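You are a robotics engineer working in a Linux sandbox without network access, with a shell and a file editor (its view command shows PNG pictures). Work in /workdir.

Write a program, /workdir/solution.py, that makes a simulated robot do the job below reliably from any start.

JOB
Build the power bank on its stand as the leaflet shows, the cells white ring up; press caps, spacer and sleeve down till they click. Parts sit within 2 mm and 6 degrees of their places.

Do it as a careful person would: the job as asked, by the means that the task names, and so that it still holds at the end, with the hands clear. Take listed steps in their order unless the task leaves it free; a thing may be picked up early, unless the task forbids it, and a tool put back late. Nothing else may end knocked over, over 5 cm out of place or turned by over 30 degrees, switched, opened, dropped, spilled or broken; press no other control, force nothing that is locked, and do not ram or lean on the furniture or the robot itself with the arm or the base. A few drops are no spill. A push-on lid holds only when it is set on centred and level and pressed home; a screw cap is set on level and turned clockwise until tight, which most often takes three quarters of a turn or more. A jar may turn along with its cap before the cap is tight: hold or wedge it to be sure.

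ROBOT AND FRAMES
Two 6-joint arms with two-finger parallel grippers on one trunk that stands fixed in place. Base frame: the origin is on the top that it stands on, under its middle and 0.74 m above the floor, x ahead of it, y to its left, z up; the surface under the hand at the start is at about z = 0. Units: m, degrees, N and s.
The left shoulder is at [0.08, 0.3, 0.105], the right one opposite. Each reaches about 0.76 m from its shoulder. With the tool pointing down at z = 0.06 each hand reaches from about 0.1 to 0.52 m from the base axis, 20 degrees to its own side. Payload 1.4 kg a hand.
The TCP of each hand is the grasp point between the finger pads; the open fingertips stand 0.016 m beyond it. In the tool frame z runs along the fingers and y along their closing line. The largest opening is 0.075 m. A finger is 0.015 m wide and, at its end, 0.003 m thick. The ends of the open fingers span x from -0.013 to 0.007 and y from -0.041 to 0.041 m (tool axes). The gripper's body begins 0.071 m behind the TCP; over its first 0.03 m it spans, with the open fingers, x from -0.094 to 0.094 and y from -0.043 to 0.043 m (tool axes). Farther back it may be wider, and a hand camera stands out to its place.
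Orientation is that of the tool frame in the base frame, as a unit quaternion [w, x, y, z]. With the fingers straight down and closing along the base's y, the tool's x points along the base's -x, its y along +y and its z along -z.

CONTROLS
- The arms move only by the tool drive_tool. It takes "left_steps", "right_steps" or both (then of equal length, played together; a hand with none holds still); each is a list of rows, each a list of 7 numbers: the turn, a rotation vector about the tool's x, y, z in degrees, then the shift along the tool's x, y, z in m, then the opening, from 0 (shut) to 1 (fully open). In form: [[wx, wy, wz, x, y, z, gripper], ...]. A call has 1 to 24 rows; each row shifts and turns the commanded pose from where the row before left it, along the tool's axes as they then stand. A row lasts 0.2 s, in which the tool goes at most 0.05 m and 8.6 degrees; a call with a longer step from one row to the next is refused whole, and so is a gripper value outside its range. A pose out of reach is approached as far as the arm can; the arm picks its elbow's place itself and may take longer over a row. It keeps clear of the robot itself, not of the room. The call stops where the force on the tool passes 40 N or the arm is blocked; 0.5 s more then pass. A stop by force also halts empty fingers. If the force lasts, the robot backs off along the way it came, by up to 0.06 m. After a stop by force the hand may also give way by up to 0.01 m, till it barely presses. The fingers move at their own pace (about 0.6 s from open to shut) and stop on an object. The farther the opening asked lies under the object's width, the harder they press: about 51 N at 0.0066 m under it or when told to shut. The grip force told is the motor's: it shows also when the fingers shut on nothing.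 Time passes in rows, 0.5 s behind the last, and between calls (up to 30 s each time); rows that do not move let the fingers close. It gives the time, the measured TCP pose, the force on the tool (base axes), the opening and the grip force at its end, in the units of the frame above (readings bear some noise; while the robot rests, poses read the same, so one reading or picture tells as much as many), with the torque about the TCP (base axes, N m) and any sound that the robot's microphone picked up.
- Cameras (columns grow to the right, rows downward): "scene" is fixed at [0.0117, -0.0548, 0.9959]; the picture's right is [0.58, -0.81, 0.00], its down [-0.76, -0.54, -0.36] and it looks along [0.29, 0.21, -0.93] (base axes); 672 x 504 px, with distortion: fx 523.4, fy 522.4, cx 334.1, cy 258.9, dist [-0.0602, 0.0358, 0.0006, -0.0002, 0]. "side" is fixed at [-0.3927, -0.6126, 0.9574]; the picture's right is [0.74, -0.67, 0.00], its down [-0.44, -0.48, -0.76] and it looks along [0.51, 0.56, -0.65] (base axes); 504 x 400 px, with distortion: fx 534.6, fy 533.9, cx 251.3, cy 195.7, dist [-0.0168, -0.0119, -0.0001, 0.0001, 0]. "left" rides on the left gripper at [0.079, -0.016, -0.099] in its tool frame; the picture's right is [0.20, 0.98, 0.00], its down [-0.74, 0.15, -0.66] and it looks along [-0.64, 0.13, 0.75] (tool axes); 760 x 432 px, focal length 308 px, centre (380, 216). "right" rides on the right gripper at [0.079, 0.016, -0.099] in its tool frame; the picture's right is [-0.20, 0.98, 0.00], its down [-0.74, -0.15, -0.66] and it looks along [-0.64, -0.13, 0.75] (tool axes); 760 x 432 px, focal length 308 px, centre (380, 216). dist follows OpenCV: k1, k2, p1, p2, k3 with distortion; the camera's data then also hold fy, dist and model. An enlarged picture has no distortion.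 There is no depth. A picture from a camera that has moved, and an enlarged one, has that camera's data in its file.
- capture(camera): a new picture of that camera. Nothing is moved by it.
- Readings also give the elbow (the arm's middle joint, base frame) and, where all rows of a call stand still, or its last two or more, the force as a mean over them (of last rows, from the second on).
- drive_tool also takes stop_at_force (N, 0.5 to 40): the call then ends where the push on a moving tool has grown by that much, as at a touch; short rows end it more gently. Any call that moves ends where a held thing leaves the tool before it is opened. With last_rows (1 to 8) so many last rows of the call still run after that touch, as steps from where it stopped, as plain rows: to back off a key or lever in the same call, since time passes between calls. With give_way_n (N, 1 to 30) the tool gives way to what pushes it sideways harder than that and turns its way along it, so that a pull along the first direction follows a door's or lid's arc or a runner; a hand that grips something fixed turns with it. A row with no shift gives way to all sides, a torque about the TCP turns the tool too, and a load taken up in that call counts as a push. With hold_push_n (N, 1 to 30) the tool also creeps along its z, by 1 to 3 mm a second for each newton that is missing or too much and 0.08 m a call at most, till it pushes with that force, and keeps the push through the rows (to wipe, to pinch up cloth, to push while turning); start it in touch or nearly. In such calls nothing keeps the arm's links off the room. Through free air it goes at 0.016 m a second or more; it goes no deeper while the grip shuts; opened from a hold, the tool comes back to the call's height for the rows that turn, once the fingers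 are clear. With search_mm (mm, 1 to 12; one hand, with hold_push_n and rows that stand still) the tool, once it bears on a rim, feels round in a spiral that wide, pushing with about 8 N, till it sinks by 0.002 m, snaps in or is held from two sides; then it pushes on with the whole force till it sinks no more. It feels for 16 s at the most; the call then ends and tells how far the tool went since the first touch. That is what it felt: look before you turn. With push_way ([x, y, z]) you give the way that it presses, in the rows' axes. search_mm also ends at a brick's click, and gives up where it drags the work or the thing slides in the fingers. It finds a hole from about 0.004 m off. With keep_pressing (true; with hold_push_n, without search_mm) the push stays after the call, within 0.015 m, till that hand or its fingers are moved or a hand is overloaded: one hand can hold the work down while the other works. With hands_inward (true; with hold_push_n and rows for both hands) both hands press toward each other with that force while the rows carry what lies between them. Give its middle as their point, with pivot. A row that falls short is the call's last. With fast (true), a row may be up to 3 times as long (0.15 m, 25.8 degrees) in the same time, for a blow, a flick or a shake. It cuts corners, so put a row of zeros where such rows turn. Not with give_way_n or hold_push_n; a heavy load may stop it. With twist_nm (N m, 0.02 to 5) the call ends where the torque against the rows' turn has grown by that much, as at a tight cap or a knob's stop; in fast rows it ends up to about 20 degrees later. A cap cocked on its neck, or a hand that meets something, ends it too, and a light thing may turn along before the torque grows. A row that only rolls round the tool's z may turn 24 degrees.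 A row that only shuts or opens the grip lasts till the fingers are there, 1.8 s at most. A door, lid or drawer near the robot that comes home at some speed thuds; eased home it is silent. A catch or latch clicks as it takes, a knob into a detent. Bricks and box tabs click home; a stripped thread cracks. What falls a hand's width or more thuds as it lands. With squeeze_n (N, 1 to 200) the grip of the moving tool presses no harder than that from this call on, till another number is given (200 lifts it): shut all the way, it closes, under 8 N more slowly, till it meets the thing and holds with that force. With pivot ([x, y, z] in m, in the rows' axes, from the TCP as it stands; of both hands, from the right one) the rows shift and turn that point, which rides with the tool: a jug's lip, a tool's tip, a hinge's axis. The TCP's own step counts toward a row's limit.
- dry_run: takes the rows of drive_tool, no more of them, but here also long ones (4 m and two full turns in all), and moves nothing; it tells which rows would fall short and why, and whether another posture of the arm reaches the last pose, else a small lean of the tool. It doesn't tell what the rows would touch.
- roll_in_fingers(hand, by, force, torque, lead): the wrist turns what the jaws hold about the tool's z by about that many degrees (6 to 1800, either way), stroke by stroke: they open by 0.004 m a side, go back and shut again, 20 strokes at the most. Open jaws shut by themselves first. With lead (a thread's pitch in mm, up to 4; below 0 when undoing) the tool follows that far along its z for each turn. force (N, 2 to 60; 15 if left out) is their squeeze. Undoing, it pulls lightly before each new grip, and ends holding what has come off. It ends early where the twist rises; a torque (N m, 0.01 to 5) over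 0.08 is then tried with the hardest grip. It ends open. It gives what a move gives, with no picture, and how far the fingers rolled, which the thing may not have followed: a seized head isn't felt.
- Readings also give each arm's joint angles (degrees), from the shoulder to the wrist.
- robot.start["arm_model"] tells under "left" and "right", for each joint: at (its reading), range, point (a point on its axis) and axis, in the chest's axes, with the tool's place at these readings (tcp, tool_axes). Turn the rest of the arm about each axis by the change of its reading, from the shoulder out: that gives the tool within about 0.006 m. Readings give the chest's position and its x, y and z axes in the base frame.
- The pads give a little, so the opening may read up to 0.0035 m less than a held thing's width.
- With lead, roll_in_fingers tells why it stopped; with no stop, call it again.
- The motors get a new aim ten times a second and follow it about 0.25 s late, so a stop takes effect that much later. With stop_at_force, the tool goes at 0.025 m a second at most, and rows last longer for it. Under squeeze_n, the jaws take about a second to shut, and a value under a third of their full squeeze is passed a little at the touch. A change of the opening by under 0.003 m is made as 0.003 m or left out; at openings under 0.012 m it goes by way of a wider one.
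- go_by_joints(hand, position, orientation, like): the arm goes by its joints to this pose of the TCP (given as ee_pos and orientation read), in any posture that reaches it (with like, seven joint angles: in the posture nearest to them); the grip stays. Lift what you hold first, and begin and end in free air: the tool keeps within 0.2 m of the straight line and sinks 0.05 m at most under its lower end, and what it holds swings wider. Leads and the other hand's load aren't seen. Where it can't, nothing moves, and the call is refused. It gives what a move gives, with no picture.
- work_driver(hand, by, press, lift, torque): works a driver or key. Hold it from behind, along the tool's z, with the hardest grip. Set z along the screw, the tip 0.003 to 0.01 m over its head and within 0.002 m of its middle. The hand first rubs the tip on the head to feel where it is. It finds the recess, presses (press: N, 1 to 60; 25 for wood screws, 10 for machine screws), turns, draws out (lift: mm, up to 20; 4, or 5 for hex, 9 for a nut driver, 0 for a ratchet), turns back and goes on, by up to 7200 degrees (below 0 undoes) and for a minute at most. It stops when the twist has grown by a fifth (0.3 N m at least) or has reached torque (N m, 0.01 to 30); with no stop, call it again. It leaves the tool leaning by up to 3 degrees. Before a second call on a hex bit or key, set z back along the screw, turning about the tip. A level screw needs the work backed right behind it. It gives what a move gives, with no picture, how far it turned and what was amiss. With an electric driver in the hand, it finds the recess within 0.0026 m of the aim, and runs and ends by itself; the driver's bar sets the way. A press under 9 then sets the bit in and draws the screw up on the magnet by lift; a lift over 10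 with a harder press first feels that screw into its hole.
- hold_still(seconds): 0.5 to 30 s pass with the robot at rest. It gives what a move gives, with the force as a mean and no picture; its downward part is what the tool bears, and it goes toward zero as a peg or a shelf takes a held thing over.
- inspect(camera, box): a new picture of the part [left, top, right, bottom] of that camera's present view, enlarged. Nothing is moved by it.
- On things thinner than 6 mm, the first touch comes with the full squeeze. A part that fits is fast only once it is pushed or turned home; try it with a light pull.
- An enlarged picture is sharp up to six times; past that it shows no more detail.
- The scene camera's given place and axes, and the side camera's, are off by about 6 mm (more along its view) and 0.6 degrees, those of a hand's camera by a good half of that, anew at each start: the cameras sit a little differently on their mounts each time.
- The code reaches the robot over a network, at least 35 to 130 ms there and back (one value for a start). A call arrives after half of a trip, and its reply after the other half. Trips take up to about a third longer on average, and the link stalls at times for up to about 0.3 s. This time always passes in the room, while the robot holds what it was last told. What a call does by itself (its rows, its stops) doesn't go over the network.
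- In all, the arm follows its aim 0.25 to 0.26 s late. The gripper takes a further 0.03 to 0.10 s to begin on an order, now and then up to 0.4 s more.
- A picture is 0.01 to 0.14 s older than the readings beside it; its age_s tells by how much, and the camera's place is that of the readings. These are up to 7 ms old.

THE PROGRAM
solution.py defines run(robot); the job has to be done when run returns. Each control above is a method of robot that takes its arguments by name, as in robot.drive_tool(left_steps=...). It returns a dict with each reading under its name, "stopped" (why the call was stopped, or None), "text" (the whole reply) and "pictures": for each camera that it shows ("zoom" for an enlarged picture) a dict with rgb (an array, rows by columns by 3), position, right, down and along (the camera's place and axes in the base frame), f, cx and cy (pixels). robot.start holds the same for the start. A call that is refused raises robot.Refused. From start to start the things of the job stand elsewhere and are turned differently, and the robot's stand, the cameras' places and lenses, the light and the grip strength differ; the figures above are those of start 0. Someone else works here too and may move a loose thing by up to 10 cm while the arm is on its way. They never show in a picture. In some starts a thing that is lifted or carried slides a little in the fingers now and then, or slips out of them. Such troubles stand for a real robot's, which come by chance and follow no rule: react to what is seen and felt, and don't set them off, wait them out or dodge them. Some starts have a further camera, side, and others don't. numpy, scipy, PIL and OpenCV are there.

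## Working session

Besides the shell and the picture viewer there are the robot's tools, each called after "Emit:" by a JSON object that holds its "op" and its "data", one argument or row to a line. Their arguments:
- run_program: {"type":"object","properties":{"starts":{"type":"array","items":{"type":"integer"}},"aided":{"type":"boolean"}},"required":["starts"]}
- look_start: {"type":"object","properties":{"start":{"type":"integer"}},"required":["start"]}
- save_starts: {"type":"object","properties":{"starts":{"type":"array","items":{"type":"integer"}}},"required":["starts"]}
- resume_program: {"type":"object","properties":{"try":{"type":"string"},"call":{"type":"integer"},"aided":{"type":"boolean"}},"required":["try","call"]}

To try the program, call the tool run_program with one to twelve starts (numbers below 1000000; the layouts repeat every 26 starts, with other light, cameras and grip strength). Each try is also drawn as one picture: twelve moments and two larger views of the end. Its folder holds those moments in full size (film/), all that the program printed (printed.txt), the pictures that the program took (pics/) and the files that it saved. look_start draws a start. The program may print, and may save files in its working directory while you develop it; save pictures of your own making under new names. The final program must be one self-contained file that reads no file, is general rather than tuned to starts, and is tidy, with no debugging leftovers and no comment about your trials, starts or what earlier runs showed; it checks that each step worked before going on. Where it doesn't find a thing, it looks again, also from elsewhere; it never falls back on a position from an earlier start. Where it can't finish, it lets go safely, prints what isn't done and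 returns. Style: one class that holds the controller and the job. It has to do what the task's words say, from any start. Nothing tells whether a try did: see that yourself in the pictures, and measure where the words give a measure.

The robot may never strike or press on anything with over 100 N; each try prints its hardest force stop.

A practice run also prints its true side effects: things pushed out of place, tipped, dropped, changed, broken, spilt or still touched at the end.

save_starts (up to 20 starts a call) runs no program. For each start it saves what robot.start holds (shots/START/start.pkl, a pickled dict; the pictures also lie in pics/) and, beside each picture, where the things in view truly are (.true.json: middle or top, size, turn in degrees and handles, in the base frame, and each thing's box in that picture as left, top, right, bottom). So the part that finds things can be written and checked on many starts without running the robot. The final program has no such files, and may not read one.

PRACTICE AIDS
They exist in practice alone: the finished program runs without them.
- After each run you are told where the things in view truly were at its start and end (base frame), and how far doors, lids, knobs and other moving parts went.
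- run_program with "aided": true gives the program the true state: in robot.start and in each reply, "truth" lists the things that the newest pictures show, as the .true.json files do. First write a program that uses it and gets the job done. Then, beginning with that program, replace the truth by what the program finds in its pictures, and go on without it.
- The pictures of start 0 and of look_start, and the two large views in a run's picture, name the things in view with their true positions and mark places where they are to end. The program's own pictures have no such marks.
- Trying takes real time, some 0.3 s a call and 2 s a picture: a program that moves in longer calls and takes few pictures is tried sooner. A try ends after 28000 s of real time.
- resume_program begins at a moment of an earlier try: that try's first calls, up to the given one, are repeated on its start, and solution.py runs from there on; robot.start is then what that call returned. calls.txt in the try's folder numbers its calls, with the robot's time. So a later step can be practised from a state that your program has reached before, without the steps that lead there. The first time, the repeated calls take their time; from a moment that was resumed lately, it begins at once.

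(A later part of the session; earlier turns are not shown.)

```bash
cd /workdir && sed -n 330,760p src/i_handle.py
```

```text
        goal[1] -= 0.008 / self.reach(hand)
        for attempt in range(12):
            self.approach(hand, goal)
            seen = self.watch(hand)
            entry = self.place_of(thing, seat, thing.part.lead)
            posture, miss = self.crossing(hand, entry, hand.read)
            self.note('align', thing, miss, sideways(miss, thing.shape))
            level = np.linalg.norm(miss[3:5]) < 1.3 * DEG
            if seen and level and sideways(miss, thing.shape) < (0.7 + 0.05 * attempt) * MM:
                break
            rates = np.array([self.crossing(hand, entry, hand.read + 1e-3 * e)[1] - miss for e in np.eye(6)]).T / 1e-3
            goal = hand.read + best_turns(rates * weights[:, None], miss * weights)
            gap = (self.crossing(hand, entry, goal)[0][1] - goal[1]) * self.reach(hand)
            if not 0.0055 < gap < 0.013:
                goal[1] += (gap - 0.008) / self.reach(hand)
        return posture[1]

    def push(self, hand):
        return self.reading[hand.name + '_contact_force'][2]

    def sink(self, hand, seat, shoulder):
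        """Lowers the held thing by the shoulder, past the given angle, till it is in or bears on something."""
        part = hand.held.part
        way = shoulder - hand.read[1] + part.sink / self.reach(hand)
        self.follow(hand, hand.read + np.outer(eased(8), SHOULDER_ONLY * way), None)
        for _ in range(8):
            inside = self.misfit(hand.held, seat)[1] < part.lead - part.sink + 0.5 * MM
            if inside or self.push(hand) > (8 if part.sink > 2 * MM else 3):
                break
            self.send(hand, [hand.aim + SHOULDER_ONLY * 0.003 / self.reach(hand)])

    def count_parts(self, view):
        """Makes sure that the parts which are about to be covered are still in their seats."""
        for thing in itertools.chain(*self.uppermost()[:1]):
            fit = self.measure(view, thing, STILL)
            if fit and fit.share > 0.5 and fit.match < 0.3:
                self.miss(thing)
                raise Trouble(f'the {thing.kind} has left its seat')

    def insert(self, hand, seat):
        """Brings the held thing down onto its seat; lifts it again where it lands on a rim."""
        thing, part = hand.held, hand.held.part
        self.attempt = (hand.name, self.place_of(thing, seat) @ inv(thing.pose))
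        for _ in range(3):
            self.regard(hand, self.place_of(thing, seat, part.lead + 0.008))
            view = self.photograph(hand.camera)
            if thing.kind == 'cell' and thing.strayed and self.read_ends([view], thing):
                raise Trouble('the cell is upside down')
            if thing.kind == 'dust cap':  # its guides are so near the camera that the arm's errors show the most
                self.loosen(hand, WANDER)
                self.seek(view, self.guides(thing)[0])
            if not self.find_place(view, thing):
                raise Trouble('the stand is not in sight')
            self.count_parts(view)
            self.sink(hand, seat, self.align(hand, seat))
            if self.clicked:
                return
            self.watch(hand)
            aside, height, _ = self.misfit(thing, seat)
            if aside < 1.6 * MM if part.sink <= 2 * MM else aside < 3.5 * MM and height < part.lead - part.sink / 2:
                if part.lead > 0.01:
                    self.glide(hand, self.place_of(thing, seat, -0.004) @ inv(thing.pose), 0.015, scatter=None)
                return
            self.rise(hand, max(part.lead - height, 0) + 0.015)
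        raise Trouble(f'the {thing.kind} does not go in')

    def press(self, hand):
        """Bears down ever harder, till it clicks, pushes hard enough or is stopped. Each joint is sent ahead by
        what it yields to a plumb push, since the soft wrist would otherwise make the push slant and tip the pack."""
        start = hand.aim
        touch = inverse(hand.base, shift(z=-self.give(hand)) @ forward(hand.base, start))
        at_tips = adjoint(shift(z=-TIP)) @ jacobian(hand.base, hand.read + hand.error.sum(0))
        yielding = -self.pose(hand)[2, :3] @ at_tips[:3] / STIFFNESS
        self.unsure(self.stand, 1, 0, 0, 0.5)
        try:
            for force in np.arange(0, 45, 2.5):
                self.send(hand, [np.clip(touch + force * yielding, *LIMITS)] * 2)
                self.note('press', force / 1000, self.push(hand) / 1000, self.pose(hand)[2, 3])
                if self.clicked or self.push(hand) > 36:
                    break
        except Trouble:
            if 'left the tool' in self.reading['text']:
                raise
            if not hand.anchored:
                return
        self.send(hand, np.linspace(hand.aim, start, 4)[1:])

    def relax(self, hand):
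        """Takes the load off a held part, since a loaded catch would throw it out as the fingers open."""
        self.send(hand, [hand.read + hand.sag - 0.8 * hand.friction * SHOULDER_ONLY] * 2)

    def tap(self, hand, thing, grip, along, height, gap):
        """Presses a part home with the fingertips."""
        touch = shift(along, 0, height) @ touching(grip)
        self.grip(hand, gap, squeeze_n=20)
        self.glide(hand, shift(z=0.012) @ self.pose(thing) @ touch)
        view = self.photograph(hand.camera, self.guides(thing)[:1] + [thing])
        self.find_place(view, thing)
        if thing.kind != 'foot cap':
            self.observe(view, thing)
        self.lower(hand, shift(z=0.002) @ self.pose(thing) @ touch, 0.01)
        self.glide(hand, shift(z=-0.004) @ self.pose(thing) @ touch, 0.012, scatter=None)
        self.press(hand)
        self.rise(hand, 0.03)
        self.grip(hand, 0.045)

    def check(self, hand, thing, seat):
        """Looks whether the thing, let go, is on its seat. The foot cap doesn't show in the stand's dark pocket."""
        self.restart(thing, self.stand, inv(self.pose(self.stand)) @ self.place_of(thing, seat, 1 * MM), STILL)
        self.unsure(thing, 1.5, 2.5, 2, 1.5)
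        view = self.photograph(hand.camera, self.guides(thing) + [thing])
        in_sight = self.find_place(view, thing)
        if thing.kind == 'foot cap':
            return in_sight
        if not self.observe(view, thing, 0.6, (STILL, spread(5, 5, 5, 6, 5, 0.01 if thing.kind == 'cell' else 5))):
            self.miss(thing)
            raise Trouble(f'the {thing.kind} is not where it was let go')
        return self.on_seat(thing, seat)

    def on_seat(self, thing, seat):
        aside, height, tilt = self.misfit(thing, seat)
        return aside < 2.5 * MM and height < 3 * MM and tilt < (1.9 if thing.kind == 'plate' else 4) * DEG

    def count_in(self, thing, seat):
        """Takes the thing as fitted; one that has snapped in sits exactly."""
        thing.seat, thing.last, self.clicked = seat, None, False
        if thing.part.snaps:
            self.restart(thing, self.stand, seat, spread(0.3, 0.3, 0.3, 0.3, 0.2, 0.3))
        else:
            self.attach(thing, self.stand)
            self.expect(self.stand, thing, seat, 0.6, 0.6, 0.6, 1, 0.5, 0.7)

    def set_on(self, hand, seat):
        """Puts the held thing on its seat and lets go of it, unless it slips out right there."""
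        thing, part = hand.held, hand.held.part
        try:
            self.insert(hand, seat)
            if part.pushed and not self.clicked:
                self.press(hand)
            if part.snaps and not self.clicked:
                self.relax(hand)
            self.release(hand, self.stand, 0.007 if thing.kind in ('foot cap', 'plate') else 0.018)
        except Trouble:
            if thing.last is None or np.linalg.norm(apply(inv(self.pose(self.stand) @ seat), thing.last)[:2]) > 0.008:
                raise
            print(f'The {thing.kind} has slipped out right over its place.')
            thing.last = None
            self.grip(hand, 0.045)
            self.rise(hand, 0.025)

    def fit(self, hand, seat):
        """Fits the held thing. A part that snaps in is home once it has clicked, whatever then stops the arm;
        any other is home when it is seen to be."""
        thing, part, grip, self.clicked = hand.held, hand.held.part, inv(hand.held.pose), False
        try:
            self.set_on(hand, seat)
            seated = self.clicked or self.check(hand, thing, seat)
            for tap in part.taps:
                if seated and not self.clicked:
                    self.tap(hand, thing, grip, *tap)
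        except self.setbacks:
            if part.snaps and self.clicked:
                hand.held = None
                self.count_in(thing, seat)
            raise
        self.note('fitted', thing, seated, self.clicked)
        if not (self.clicked if part.snaps else seated):
            thing.strayed |= not part.snaps
            raise Trouble(f'the {thing.kind} is not home')
        self.count_in(thing, seat)

    # ------------------------------------------------------------ the job

    def loose(self, part):
        """The loose parts of a kind; where none is known, it is looked for from ever other places."""
        for lookout in LOOKOUTS:
            if things := [t for t in self.found(part.kind) if t.seat is None]:
                return things
            self.look_around(lookout)
        for thing in self.things:
            thing.tried = []
        self.troubles[len(self.built())] += 3
        raise Trouble(f'no {part.kind} is in sight')

    def coax(self, part):
        """Rakes a part that lies askew in the foot cap, whose walls keep the fingers from its edges, to its seat."""
        for _ in range(3):
            thing = self.loose(part)[0]
            seat = min(self.free_seats(part), key=lambda seat: self.misfit(thing, seat)[0])
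            aside, _, tilt = self.misfit(thing, seat)
            if self.on_seat(thing, seat) or aside > 0.02 or tilt > 40 * DEG:
                return
            self.rake(thing, *self.way_in(thing, seat))

    def press_in(self, cap, seat):
        """Presses the foot cap that lies loose in the stand's pocket, from wherever a hand has the most room."""
        self.restart(cap, self.stand, seat @ shift(z=MM), STILL)
        grips, taps = (FLIPS[:, None] @ cap.part.grips[cap.part.fitting]).reshape(-1, 4, 4), cap.part.taps
        X = self.pose(cap) @ [[shift(along, 0, height) @ touching(grip) for grip in grips] for along, height, _ in taps]
        costs = self.strain(X, 0.04) + 30 * np.abs(taps[:, :1])
        costs = self.crowding(shift(z=-0.008) @ X, 0.04, costs, [cap, self.stand], 2 * MM)
        h, t, k = np.unravel_index(costs.argmin(), costs.shape)
        hand = self.hands[h]
        self.note('PRESS IN', hand.name, t, k, costs.min() / 1000)
        self.attempt, hand.opening = (hand.name, X[t, k]), 0.045
        self.park(self.mate(hand))
        self.travel(hand, self.posture(hand, shift(z=0.04) @ X[t, k]))
        if not self.find_place(self.photograph(hand.camera), cap):
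            raise Trouble('the stand is not in sight')
        self.tap(hand, cap, grips[k], *taps[t])
        if not self.clicked:
            self.miss(cap)
            raise Trouble('the foot cap is not home')

    def fallen_home(self, part):
        """Counts in a part that is seen on a free seat and has clicked or needs no press; tells if there is one."""
        if part.kind == 'plate':
            self.coax(part)
        for thing, seat in itertools.product(self.loose(part), self.free_seats(part)):
            if part.kind == 'foot cap' and not self.clicked and self.on_seat(thing, seat):
                self.press_in(thing, seat)
            if (self.clicked if part.snaps else thing.strayed) and self.on_seat(thing, seat):
                self.count_in(thing, seat)
                return True
        return False

    def fetch(self, part):
        """Gets a loose part of this kind into a hand that can fit it; gives the hand and the seat."""
        things = self.loose(part)
        for reluctance in (0, 6, 12, 24, 48, 96):
            if part.kind == 'sleeve' and self.pose(things[0])[2, 2] < -0.7:
                self.relabel(things[0], ENDS[1])
            if part.kind == 'sleeve' and self.pose(things[0])[2, 2] < 0.7:
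                self.stand_up(things[0], 3 * reluctance)
                continue
            leg = min((self.plan(t, reluctance) for t in things), key=lambda leg: leg.cost)
            self.note('plan', leg)
            things = [leg.thing]
            if leg.effort > 18 and (way := self.way_out(leg.thing, leg.effort + 5 - reluctance)):
                self.rake(leg.thing, *way)
                things = self.loose(part)
                continue
            self.pick(leg)
            if leg.seat is not None:
                return leg.hand, leg.seat
            self.set_aside(leg.hand)
        raise Trouble(f'the {part.kind} cannot be brought to the stand')

    def look_around(self, lookout):
        """Looks what has gone from its place, and where it is."""
        views = self.views_from(*lookout)
        for thing in self.found():
            if thing is self.stand:
                self.observe(views[-1], thing, 0.7, (STILL, SHOVE, 50 * SHOVE))
            elif thing.parent is None:
                pushed = level_spread(self.pose(thing), 5, 5, 0.1, 0.1, 0.1, 6)
                if not self.observe(views[-1], thing, 0.8, (STILL, pushed)) and self.gone(views[-1], thing):
                    self.miss(thing)
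        self.search(views)
        for thing in self.things:
            if thing.last is not None or thing.pose is None and thing.part.seats:
                self.track_down(thing, views)
        if all(thing.last is None for thing in self.things):
            self.review(views[-1])

    def review(self, overview):
        """Looks, from the top down, whether uncovered parts that only rest in their seats have been knocked off."""
        top = apply(self.pose(self.stand), EZ * self.stack_height())
        if any(self.distance(thing, top) < 0.005 for thing in self.found() if thing.seat is None):
            return
        for things in self.uppermost():
            fallen = [thing for thing in things if not self.in_place(thing, overview)]
            for thing in fallen:
                self.miss(thing)
            if len(fallen) < len(things):
                return

    def let_go(self):
        """Draws the hands back from whatever they are close to, and sets down what they hold."""
        for hand in self.hands:
            if hand.held and self.width(hand) < 0.4 * hand.bite:
                self.lose(hand)
            if not hand.held and self.width(hand) > hand.opening + 2 * MM:
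                self.grip(hand, self.width(hand) + 0.008)
            higher = shift(z=0.03) @ self.pose(hand)
            if self.clearance(hand, hand.read) < 0 < body_room(hand, self.posture(hand, higher)):
                self.rise(hand, 0.03)
        for hand in self.hands:
            if hand.held:
                self.put_down(hand, self.easy_spot(hand) if hand.held.home is None else hand.held.home)

    def recover(self):
        """After a trouble: notes the grip that failed, frees the hands, and looks what has changed."""
        self.failures += [self.attempt] * bool(self.attempt)
        self.attempt = None
        self.let_go()
        self.look_around(LOOKOUTS[0])

    def wanted(self):
        """The parts that are still to be fitted, in the leaflet's order."""
        return [part for part in PARTS.values() if len(self.built(part.kind)) < len(part.seats)]

    def build(self):
        calm = True
        while self.wanted():
            part = self.wanted()[0]
            try:
                if not calm:
                    self.recover()
                    calm = True
                elif not self.fallen_home(part):
                    self.fit(*self.fetch(part))
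                    self.caution = CAUTION
                    self.note('done', part)
            except self.setbacks as trouble:
                print(f'{part.kind}: {trouble}')
                self.note('TROUBLE', str(trouble))
                calm = False
                self.troubles[len(self.built())] += 1
                if self.troubles.max() >= 16:
                    raise Trouble(f'the {part.kind} could not be fitted') from trouble

    def withdraw(self):
        """Sets down whatever is still held, and folds the arms away from the stand."""
        for _ in range(3):
            try:
                self.let_go()
                for hand in self.hands:
                    self.park(hand, -45 if self.pose(self.stand)[1, 3] / hand.base[1] > 1.2 else 60)
                return
            except self.setbacks as trouble:
                print(f'withdrawing: {trouble}')

    def report(self):
        """Prints what isn't done, after a last look whether the closed pack still stands."""
        if not all(self.observe(self.overview(), cap, 0.6, (STILL, SHOVE)) for cap in self.built('top cap')):
            print('The pack is not seen on its stand.')
        missing = [part.kind for part in self.wanted()]
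        print('Not fitted: ' + ', '.join(missing) + '.' if missing else 'All parts are fitted.')

    def note(self, *what):
        pass

    def run(self):
        try:
            self.survey()
            try:
                self.build()
            finally:
                self.withdraw()
        except self.setbacks as trouble:
            print(f'Giving up: {trouble}.')
        self.report()


def run(robot):
    PowerBankBuilder(robot).run()
```

```bash
cd /workdir && sed -n 1,430p src/g_class.py
```

```text
class Trouble(Exception):
    """A step has not worked."""


class PowerBankBuilder:
    """Keeps one Kalman estimate of the arms' errors, the cameras and the parts, and builds by it."""

    def __init__(self, robot):
        self.robot, self.reading = robot, robot.start
        self.cov, self.nodes = np.zeros((0, 0)), []
        self.hands = [self.new_hand(name) for name in BASES]
        self.scene = self.new_camera('scene', None, spread(7, 7, 12, 0.7, 0.7, 0.7))
        self.things = [self.new_node(kind, None, None, np.eye(6), shape=MODELS[kind], part=PARTS[kind], seat=None,
                                     last=None, tried=[], strayed=False) for kind in SEARCH_ORDER]
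        self.stand, self.ribs = self.things[0], []
        self.stand.seat = np.eye(4)
        self.heights = np.full(COLUMNS.shape[:2], np.inf)
        self.cards, self.bins = np.zeros((2, *COLUMNS.shape[:2]), bool)
        self.field, self.clicked, self.failures, self.attempt, self.caution = None, False, [], None, CAUTION
        self.troubles = np.zeros(len(self.things), int)
        self.setbacks = (Trouble, robot.Refused, ValueError)

    # ------------------------------------------------------------ the estimate

    def new_node(self, kind, parent, pose, cov, **more):
        node = Record(kind=kind, parent=parent, pose=pose, slot=slice(len(self.cov), len(self.cov) + len(cov)), **more)
        self.cov = block_diag(self.cov, cov)
        self.nodes.append(node)
        return node

    def new_hand(self, name):
        """A hand's errors are a lasting offset and a passing play for each joint."""
        hand = self.new_node('hand', None, None, np.diag(np.r_[OFFSETS, np.full(6, PLAY)] ** 2), name=name,
                             base=BASES[name], error=np.zeros((2, 6)), read=self.joints(name), sag=np.zeros(6),
                             friction=FRICTION, lag_cov=np.tile(np.diag([0.5 * DEG, 0.15 * DEG]) ** 2, (6, 1, 1)),
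                             opening=OPEN, held=None, anchored=False)
        hand.aim = hand.read
        hand.camera = self.new_camera(name, hand, spread(4, 4, 4, 0.4, 0.4, 0.4))
        return hand

    def new_camera(self, name, parent, cov):
        picture = self.robot.start['pictures'][name]
        gain = table_gain(picture['rgb'])
        return self.new_node('camera', parent, inv(self.pose(parent)) @ camera_pose(picture), cov, name=name,
                             gain=np.ones(3) if gain is None else gain, f=picture['f'],
                             centre=np.array([picture['cx'], picture['cy']]),
                             size=np.array(picture['rgb'].shape[1::-1]))

    def pose(self, node):
        if node is None:
            return np.eye(4)
        if node.kind == 'hand':
            return forward(node.base, node.read + node.error.sum(0))
        return self.pose(node.parent) @ node.pose

    def rates(self, node):
        """How a node moves, in its own axes, with each error of the estimate."""
        if node is None:
            return np.zeros((6, len(self.cov)))
        rates = self.rates(node.parent)
        if node.kind == 'hand':
            rates[:, node.slot] = np.tile(jacobian(node.base, node.read + node.error.sum(0)), 2)
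        else:
            rates = adjoint(inv(node.pose)) @ rates
            rates[:, node.slot] += np.eye(6)
        return rates

    def relative(self, a, b):
        """The pose of b in the axes of a, and its rates."""
        Z = inv(self.pose(a)) @ self.pose(b)
        return Z, self.rates(b) - adjoint(inv(Z)) @ self.rates(a)

    def doubt(self, a, b):
        """How far from its estimate b may well be, as seen from a."""
        H = self.relative(a, b)[1][:3]
        return np.sqrt(np.trace(H @ self.cov @ H.T))

    def update(self, H, information, pull):
        PH = self.cov @ H.T
        gain = PH @ np.linalg.inv(np.eye(len(H)) + information @ H @ PH)
        self.cov = self.cov - gain @ information @ PH.T
        self.cov = (self.cov + self.cov.T) / 2
        change = gain @ pull
        for node in self.nodes:
            if node.kind == 'hand':
                node.error = node.error + change[node.slot].reshape(2, 6)
            elif node.pose is not None:
                node.pose = nudge(node.pose, change[node.slot])

    def expect(self, a, b, X, *sigma):
        """Takes it as measured that b has the pose X in the axes of a."""
        Z, H = self.relative(a, b)
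        information = np.linalg.inv(spread(*sigma))
        self.update(H, information, information @ offset(Z, X))

    def restart(self, node, parent, pose, cov):
        node.parent, node.pose = parent, pose
        self.cov[node.slot], self.cov[:, node.slot] = 0, 0
        self.cov[node.slot, node.slot] = cov

    def redefine(self, node, parent, pose, H):
        T = np.eye(len(self.cov))
        T[node.slot] = H
        node.parent, node.pose, self.cov = parent, pose, T @ self.cov @ T.T

    def attach(self, node, parent):
        self.redefine(node, parent, *self.relative(parent, node))

    def loosen(self, node, cov):
        self.cov[node.slot, node.slot] += cov

    def found(self, *kinds):
        return [t for t in self.things if t.pose is not None and (not kinds or t.kind in kinds)]

    def distance(self, thing, points):
        return prism_distance(self.pose(thing), thing.shape.high, thing.shape.rounding, points)

    def others(self, thing):
        """All that the thing, or the fingers that take it, may come up against."""
        return [other for other in self.found() + self.ribs if other is not thing]

    def floor(self, thing):
        """The height of the broad surface under the thing: the table, the card with the ribs or the stand's base."""
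        X = self.pose(thing)
        under, lowest = apply(X, thing.shape.middle) * [1, 1, 0], apply(X, thing.shape.corners)[:, 2].min()
        if self.distance(self.stand, under + MM * EZ) < 0:
            return self.stand.shape.high[2] * (lowest > self.stand.shape.high[2] - 3 * MM)
        share = np.average(self.cards, weights=np.exp(-np.linalg.norm(FEET - under, axis=2) / 0.004))
        return CARD_HEIGHT * (share > 0.05 and lowest > CARD_HEIGHT * (1 - share))

    def built(self, *kinds):
        return [t for t in self.found(*kinds) if t.seat is not None]

    # ------------------------------------------------------------ seeing

    def photograph(self, camera, things=()):
        """All of a camera's view, or the part of it that shows the given things."""
        low, high = np.zeros(2), camera.size
        if things:
            where = np.vstack([pixels(camera, apply(self.relative(camera, t)[0], t.shape.corners)) for t in things])
            where = np.clip(where, 0, camera.size)
            share = np.max((np.ptp(where, axis=0) + 40) / camera.size)
            half = camera.size / 2 * np.clip(share, 0.25 if camera.parent else 0.17, 1)
            middle = np.clip((where.min(0) + where.max(0)) / 2, half, camera.size - half)
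            low, high = middle - half, middle + half
        picture = self.robot.inspect(camera=camera.name, box=np.r_[low, high].tolist())['pictures']['zoom']
        gain = table_gain(picture['rgb'])
        camera.gain = camera.gain if gain is None else gain
        return Record(image=picture['rgb'] * camera.gain.astype(np.float32), f=picture['f'], camera=camera,
                      centre=np.array([picture['cx'], picture['cy']]) - 0.5,
                      fingers=[(inv(camera.pose), jaws(self.width(camera.parent)), 1.0 * MM)] if camera.parent else [])

    def overview(self):
        """A sharp view from the scene camera."""
        whole = self.robot.capture(camera='scene')['pictures']['scene']
        tile = self.scene.size / 3
        boxes = [np.clip(np.r_[tile * at - 3, tile * np.add(at, 1) + 3], 0, np.tile(self.scene.size, 2))
                 for at in itertools.product(range(3), repeat=2)]
        view = mosaic(whole, [self.robot.inspect(camera='scene', box=b.tolist())['pictures']['zoom'] for b in boxes], 3)
        view.camera, view.fingers = self.scene, []
        self.loosen(self.scene, spread(0.5, 0.5, 0.5, 0.03, 0.03, 0.03))
        return view

    def kept(self, view):
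        """Ties a hand's view to the place where it was taken, so that it still serves after the hand has moved."""
        node = self.new_node('camera', view.camera, np.eye(4), STILL)
        self.attach(node, None)
        view.camera = node
        return view

    def blockers(self, view, thing, Z):
        """The fingers and the things that may stand before the given one in the view."""
        def extent(X, shape):
            middle = apply(X, (shape.low + shape.high) / 2)
            return unit(middle), np.arcsin(min(np.linalg.norm(shape.high - shape.low) / 2 / np.linalg.norm(middle), 1))

        way, size = extent(Z, thing.shape)
        blockers, to_camera = list(view.fingers), inv(self.pose(view.camera))
        aloft = thing.parent is not None or apply(self.pose(thing), thing.shape.corners)[:, 2].min() > 0.008
        for other in self.found():
            Y = to_camera @ self.pose(other)
            other_way, other_size = extent(Y, other.shape)
            beneath = other is self.stand and aloft or (other.kind, thing.kind) == ('foot cap', 'plate')
            if other is not thing and not beneath and way @ other_way > np.cos(size + other_size):
                blockers.append((Y, other.shape, 0.5 * MM))
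        return blockers

    def absorb(self, view, thing, fit):
        Z, H = self.relative(view.camera, thing)
        slop = spread(0.1, 0.1, 0.15, 0.3, 0.3, 100) if thing.kind == 'cell' else spread(0.1, 0.1, 0.15, 0.2, 0.1, 0.1)
        soften = np.linalg.inv((5 if thing.kind in ('stand', 'holder') else 1) * np.eye(6) + fit.information @ slop)
        self.update(H, soften @ fit.information, soften @ (fit.information @ offset(Z, fit.pose) + fit.pull))

    def mistaken(self, thing, X):
        """Whether another part of the thing's kind is known to be at the pose X."""
        middles = [apply(self.pose(t), t.shape.middle) for t in self.found(thing.kind) if t is not thing]
        return any(np.linalg.norm(middle - apply(X, thing.shape.middle)) < 0.008 for middle in middles)

    def measure(self, view, thing, moved):
        """The fit of a thing in the view, where enough of it shows."""
        Z, H = self.relative(view.camera, thing)
        if not np.any(inside(view, pixels(view, apply(Z, thing.shape.corners)))):
            return None
        prior = 1.5 * (H @ self.cov @ H.T + moved) + spread(0.4, 0.4, 0.4, 0.3, 0.3, 0.3)
        shape = thing.shape if self.pose(thing)[2, 2] > 0.7 else FALLEN_MODELS[thing.kind]
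        fit = fit_pose(view, Z, shape, prior, self.blockers(view, thing, Z))
        self.note('observe', view, thing, Z, fit, fit is not None and fit.match > 0.6)
        if fit and self.mistaken(thing, self.pose(view.camera) @ fit.pose):
            return None
        if fit and np.trace(prior[:3, :3]) > 0.016 ** 2:
            return fit if fit.match + min(fit.share, 0.75) / 2 > 1.13 else None
        return fit if fit and (fit.share >= 0.15 or fit.count >= 25 and fit.match > 0.8) else None

    def observe(self, view, thing, least=0.6, moves=(STILL,)):
        """Corrects the estimate by how the thing shows in the view, and tells whether it does. It may have
        moved by any of the given spreads, but a wider one has to fit clearly better than a plausible narrow one."""
        best = None
        for moved in moves:
            fit = self.measure(view, thing, moved) if least < 1 else None
            if fit and fit.match >= least:
                best, least = (fit, moved), fit.match - 0.15 * (fit.surprise > 30)
            least += 0.1
        if best:
            self.loosen(thing, best[1])
            self.absorb(view, thing, best[0])
        return best is not None

    def seek(self, view, thing):
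        """Observes, from many guesses, a thing so near the camera that its outline changes much with its place."""
        Z = self.relative(view.camera, thing)[0]
        guesses = np.random.default_rng(0).multivariate_normal(np.zeros(6), spread(4, 4, 4, 1, 1, 1), 12)
        blockers, prior = self.blockers(view, thing, Z), spread(3, 3, 3, 1.5, 1.5, 1.5)
        fits = [fit_pose(view, nudge(Z, guess), thing.shape, prior, blockers) for guess in guesses]
        if fits := [fit for fit in fits if fit and fit.share > 0.3 and fit.match > 0.75]:
            self.absorb(view, thing, max(fits, key=lambda fit: fit.match))

    def study_fingers(self, hand):
        """Finds where the camera sits on the hand, from the fingertips in its view."""
        shape = jaws(self.width(hand))
        tips = self.new_node('tips', hand, np.eye(4), STILL, shape=model(shape.bodies[:2]))
        for things in ([], [tips]):
            view = self.photograph(hand.camera, things)
            Z, H = self.relative(hand.camera, hand)
            fit = fit_pose(view, Z, shape, 1.5 * H @ self.cov @ H.T + spread(0.3, 0.3, 0.3, 0.1, 0.1, 0.1))
            if fit and fit.match > 0.85:
                self.absorb(view, hand, fit)

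    def read_label(self, view, sleeve):
        """Gives the sleeve the axes in which its label, a little nearer to the top end, fits best."""
        Z = self.relative(view.camera, sleeve)[0]
        fits = [fit_pose(view, Z @ end, sleeve.shape, spread(2, 2, 2, 1, 1, 1), view.fingers) for end in ENDS]
        self.note('label', [fit and round(fit.match, 2) for fit in fits])
        self.relabel(sleeve, ENDS[np.argmax([fit.match if fit else 0 for fit in fits])])

    def read_ends(self, views, cell):
        """Turns the cell's axes over where its white ring shows at the other end, and tells whether it does."""
        upright, overturned = (sum(cell_end(view, self.relative(view.camera, cell)[0] @ twin) for view in views)
                               for twin in cell.part.twins)
        self.note('ends', upright, overturned)
        if overturned > upright:
            self.relabel(cell, cell.part.twins[1])
        return overturned > upright

    def candidates(self, view, thing):
        """Fits of the thing at the places where its colour shows, each with a score."""
        eye, part, shape = self.pose(view.camera), thing.part, thing.shape
        rests = part.rests if thing.kind == 'sleeve' else [part.waits]
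        found = []
        for rest in rests:
            upright = rest[2, 2] > 0.7
            spin = 0.01 if thing.kind == 'cell' and upright else 5
            sigma = (5, 5, 7, 0.7, 0.7, spin) if view.camera is self.scene else (6, 6, 10, 2.5, 2.5, spin)
            places = likely_places(coarsened(view), eye, thing.kind, rest, SEARCH_ORDER.count(thing.kind) + 3)
            for X in (place @ flip @ rest for place in places for flip in FLIPS[:2 - upright]):
                if self.taken(X, shape):
                    continue
                if fit := fit_pose(view, inv(eye) @ X, shape, level_spread(X, *sigma), view.fingers):
                    found.append(Record(view=view, fit=fit, place=X, score=fit.match * min(1, fit.share / 0.7)))
        return found

    def taken(self, X, shape):
        """Whether a known thing or the robot itself is where the shape would be."""
        middle = apply(X, (shape.low + shape.high) / 2)
        return (any(self.distance(t, middle) < 0.012 for t in self.found())
                or any(prism_distance(Y, (r, r, height), r, middle) < 0.003 for Y, r, height in FIXTURES))

    def search(self, views):
        """Looks for the missing things in the views."""
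        options, unseen = {}, []
        for thing in (t for t in self.things if t.pose is None and t.last is None):
            if thing.kind not in options:
                good = [c for view in views for c in self.candidates(view, thing) if c.score > 0.62]
                options[thing.kind] = sorted(good, key=lambda c: c.score + 0.1 * (c.view.camera is self.scene))
            while options[thing.kind] and thing.pose is None:
                best = options[thing.kind].pop()
                eye = self.pose(best.view.camera)
                X = eye @ best.fit.pose
                way = X[:3, 3] - eye[:3, 3]
                rest = flat(*(eye[:3, 3] + way * (best.place[2, 3] - eye[2, 3]) / way[2]),
                            yaw_of(X @ inv(best.place))) @ frame(best.place[:3, :3])
                if not self.taken(rest, thing.shape):
                    self.restart(thing, None, rest, STILL)
                    self.unsure(thing, 40, 2.5 if thing.kind == 'bridge' else 0.4, 0.3, 10)
                    self.absorb(best.view, thing, best.fit)
                    self.note('adopt', best.view, thing, best.fit.pose, best.fit, True)
                    if thing.part.waits[2, 3] > CARD_HEIGHT:
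                        self.ribs.append(self.new_node('rib', thing, inv(thing.part.waits), STILL, shape=RIB))
                        self.attach(self.ribs[-1], None)
                        self.field = None
                    unseen += [(v, thing) for v in views if v is not best.view and not self.observe(v, thing, 0.85)]
        for view, thing in unseen:
            self.observe(view, thing, 0.7)

    def carve(self, view):
        """Notes as free whatever the view looks through on its way to the table or a known thing."""
        eye = self.pose(view.camera)
        coarse = coarsened(view)
        ground = cleaned(coloured(coarse, 'table', 'card'), 3)
        for thing in self.found():
            if view.camera is self.scene or thing.part.thin:
                ground |= silhouette(coarse, inv(eye) @ self.pose(thing), thing.shape, 0.006)
        ground = cv2.morphologyEx(ground, cv2.MORPH_CLOSE, np.ones((7, 7), np.uint8))
        self.heights = np.minimum(self.heights, free_heights(coarse, eye, ground > 0))
        if view.camera is self.scene:
            self.cards |= lookup(coarse, coloured(coarse, 'card'), apply(inv(eye), FEET))
            self.bins |= lookup(coarse, coloured(coarse, 'bin'), apply(inv(eye), FEET))
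        for thing in self.found():
            under = self.distance(thing, FEET + EZ * apply(self.pose(thing), thing.shape.middle)[2]) < 0.012
            self.heights[under], self.bins[under] = 0, False
        self.field = None

    def chart(self, views):
        """Adds the views whose places are well known to the map of the room."""
        for view in views:
            if self.doubt(view.camera, self.stand) < 0.008:
                self.carve(view)
        self.cards, self.bins = solid(self.cards), solid(self.bins)

    def all_views(self):
        return [self.kept(self.photograph(hand.camera)) for hand in self.hands] + [self.overview()]

    def views_from(self, left, right, roll):
        """What all cameras see with the folded arms swung outward and their wrists rolled by so many degrees."""
        for hand, outward in zip(self.hands, (left, right)):
            self.park(hand, outward, roll)
        return self.all_views()

    def all_found(self):
        return all(thing.pose is not None for thing in self.things if thing.kind != 'holder')

    def survey(self):
        """Folds the arms and finds the parts and the free room; swings them outward only once that is known."""
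        views = []
        for hand in self.hands:
            outward = hand.read[0] * np.sign(hand.base[1])
            self.anchor(hand)
            self.move(hand, [self.stance(hand, outward, 0, 0.32, 10), self.stance(hand, outward)])
            self.study_fingers(hand)
        for stations in SURVEYS:
            for inward, roll in np.multiply(stations, DEG):
                for hand in self.hands:
                    self.move(hand, [self.stance(hand, -inward, roll)])
                views += self.all_views()
            self.search(views)
            if self.all_found():
                break
        if self.stand.pose is None:
            raise Trouble('the stand is not in sight')
        self.chart(views)
        for lookout in LOOKOUTS[:4]:
            if not self.all_found():
                self.search(views := self.views_from(*lookout))
                self.chart(views)

    # ------------------------------------------------------------ things that have fallen or were moved

    def miss(self, thing):
        """Notes that a thing is no longer where it was."""
        thing.last = apply(self.pose(thing), thing.shape.middle)
        self.note('LOST', thing, thing.last)
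        thing.pose, thing.seat, thing.strayed = None, None, True

    def gone(self, view, thing):
        """Whether bare ground shows in the view where the thing should be."""
        shown = silhouette(coarsened(view), self.relative(view.camera, thing)[0], thing.shape, 0)
        bare = coloured(coarsened(view), 'table', 'card')[shown]
        return len(bare) > 50 and bare.mean() > (0.7 if thing.part.thin and thing.part.seats else 0.35)

    def sights(self, views, thing):
        """Each view with its camera's pose and its votes for the missing thing. Known things of a like colour
        don't count for it, nor do the bright rims, contacts and labels of the others for a pale thing."""
        alike = next((kinds for kinds in LOOKALIKES if thing.kind in kinds), [thing.kind])
        others = [(self.pose(other), other) for other in self.found() if other is not thing]
        known = [(apply(X, other.shape.corners), True) for X, other in others if other.kind in alike]
        if 'spacer' in alike:
            known += [(apply(X, points), True) for X, other in others for points, _ in other.shape.bodies[1:]]
            known += [(apply(X, points), False) for X, other in others for points, _ in other.shape.loops]
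        sights = []
        for view in views:
            eye, coarse = self.pose(view.camera), coarsened(view)
            patches = [(apply(inv(eye), points), filled) for points, filled in known]
            if 'fingers' in alike:
                patches += [(apply(X, points), True) for X, fingers, _ in view.fingers for points, _ in fingers.bodies]
            votes = colour_votes(coarse, thing.kind, covered(coarse, patches, 0.003), coarse.f / eye[2, 3])
            sights.append((coarse, eye, votes))
        return sights

    def close_views(self, thing):
        """Takes a hand to two places over the thing, from which it sees two sides of it at a slant. A look
        doesn't count where it has shown the thing to be elsewhere."""
        eyes = np.array([(PEEKS @ hand.camera.pose)[:, :3, 3] for hand in self.hands])
        costs = excess(52 * DEG - np.arccos(unit(eyes)[..., 2]), (5 if thing.kind == 'dust cap' else 15) * DEG)
        costs += 3 * (np.linalg.norm(PEEKS[:, :3, 3], axis=1) > 0.1)
        costs += 3 * min(len(thing.tried), 3) * np.random.default_rng(len(thing.tried)).random(costs.shape)
        seen = 0
        for _ in range(6):
            middle = apply(self.pose(thing), thing.shape.middle) + EZ * 0.3 * max(thing.shape.high[2] - 0.02, 0)
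            X, lines = frame(p=middle) @ PEEKS, middle + np.multiply.outer(np.linspace(0.1, 0.6, 10), eyes)
            screened = np.any([self.distance(t, lines) < 0.008 for t in self.found() if t is not thing], (0, 1))
            facing = np.abs(unit(eyes) @ self.pose(thing)[:3, 2])
            edge_on = excess(0.4 - facing, 0.15) * (thing.kind in ('plate', 'board'))
            total = self.crowding(X, 0, self.strain(X, 0) + costs + 15 * screened + edge_on, [], OPEN, 0.01)
            if total.min() > 70 or seen == 2:
                break
            h, k = np.unravel_index(total.argmin(), total.shape)
            hand, alike = self.hands[h], np.exp(-np.sum((eyes - eyes[h, k]) ** 2, -1) / 0.09 ** 2)
            hand.opening = OPEN
            self.park(self.mate(hand))
```

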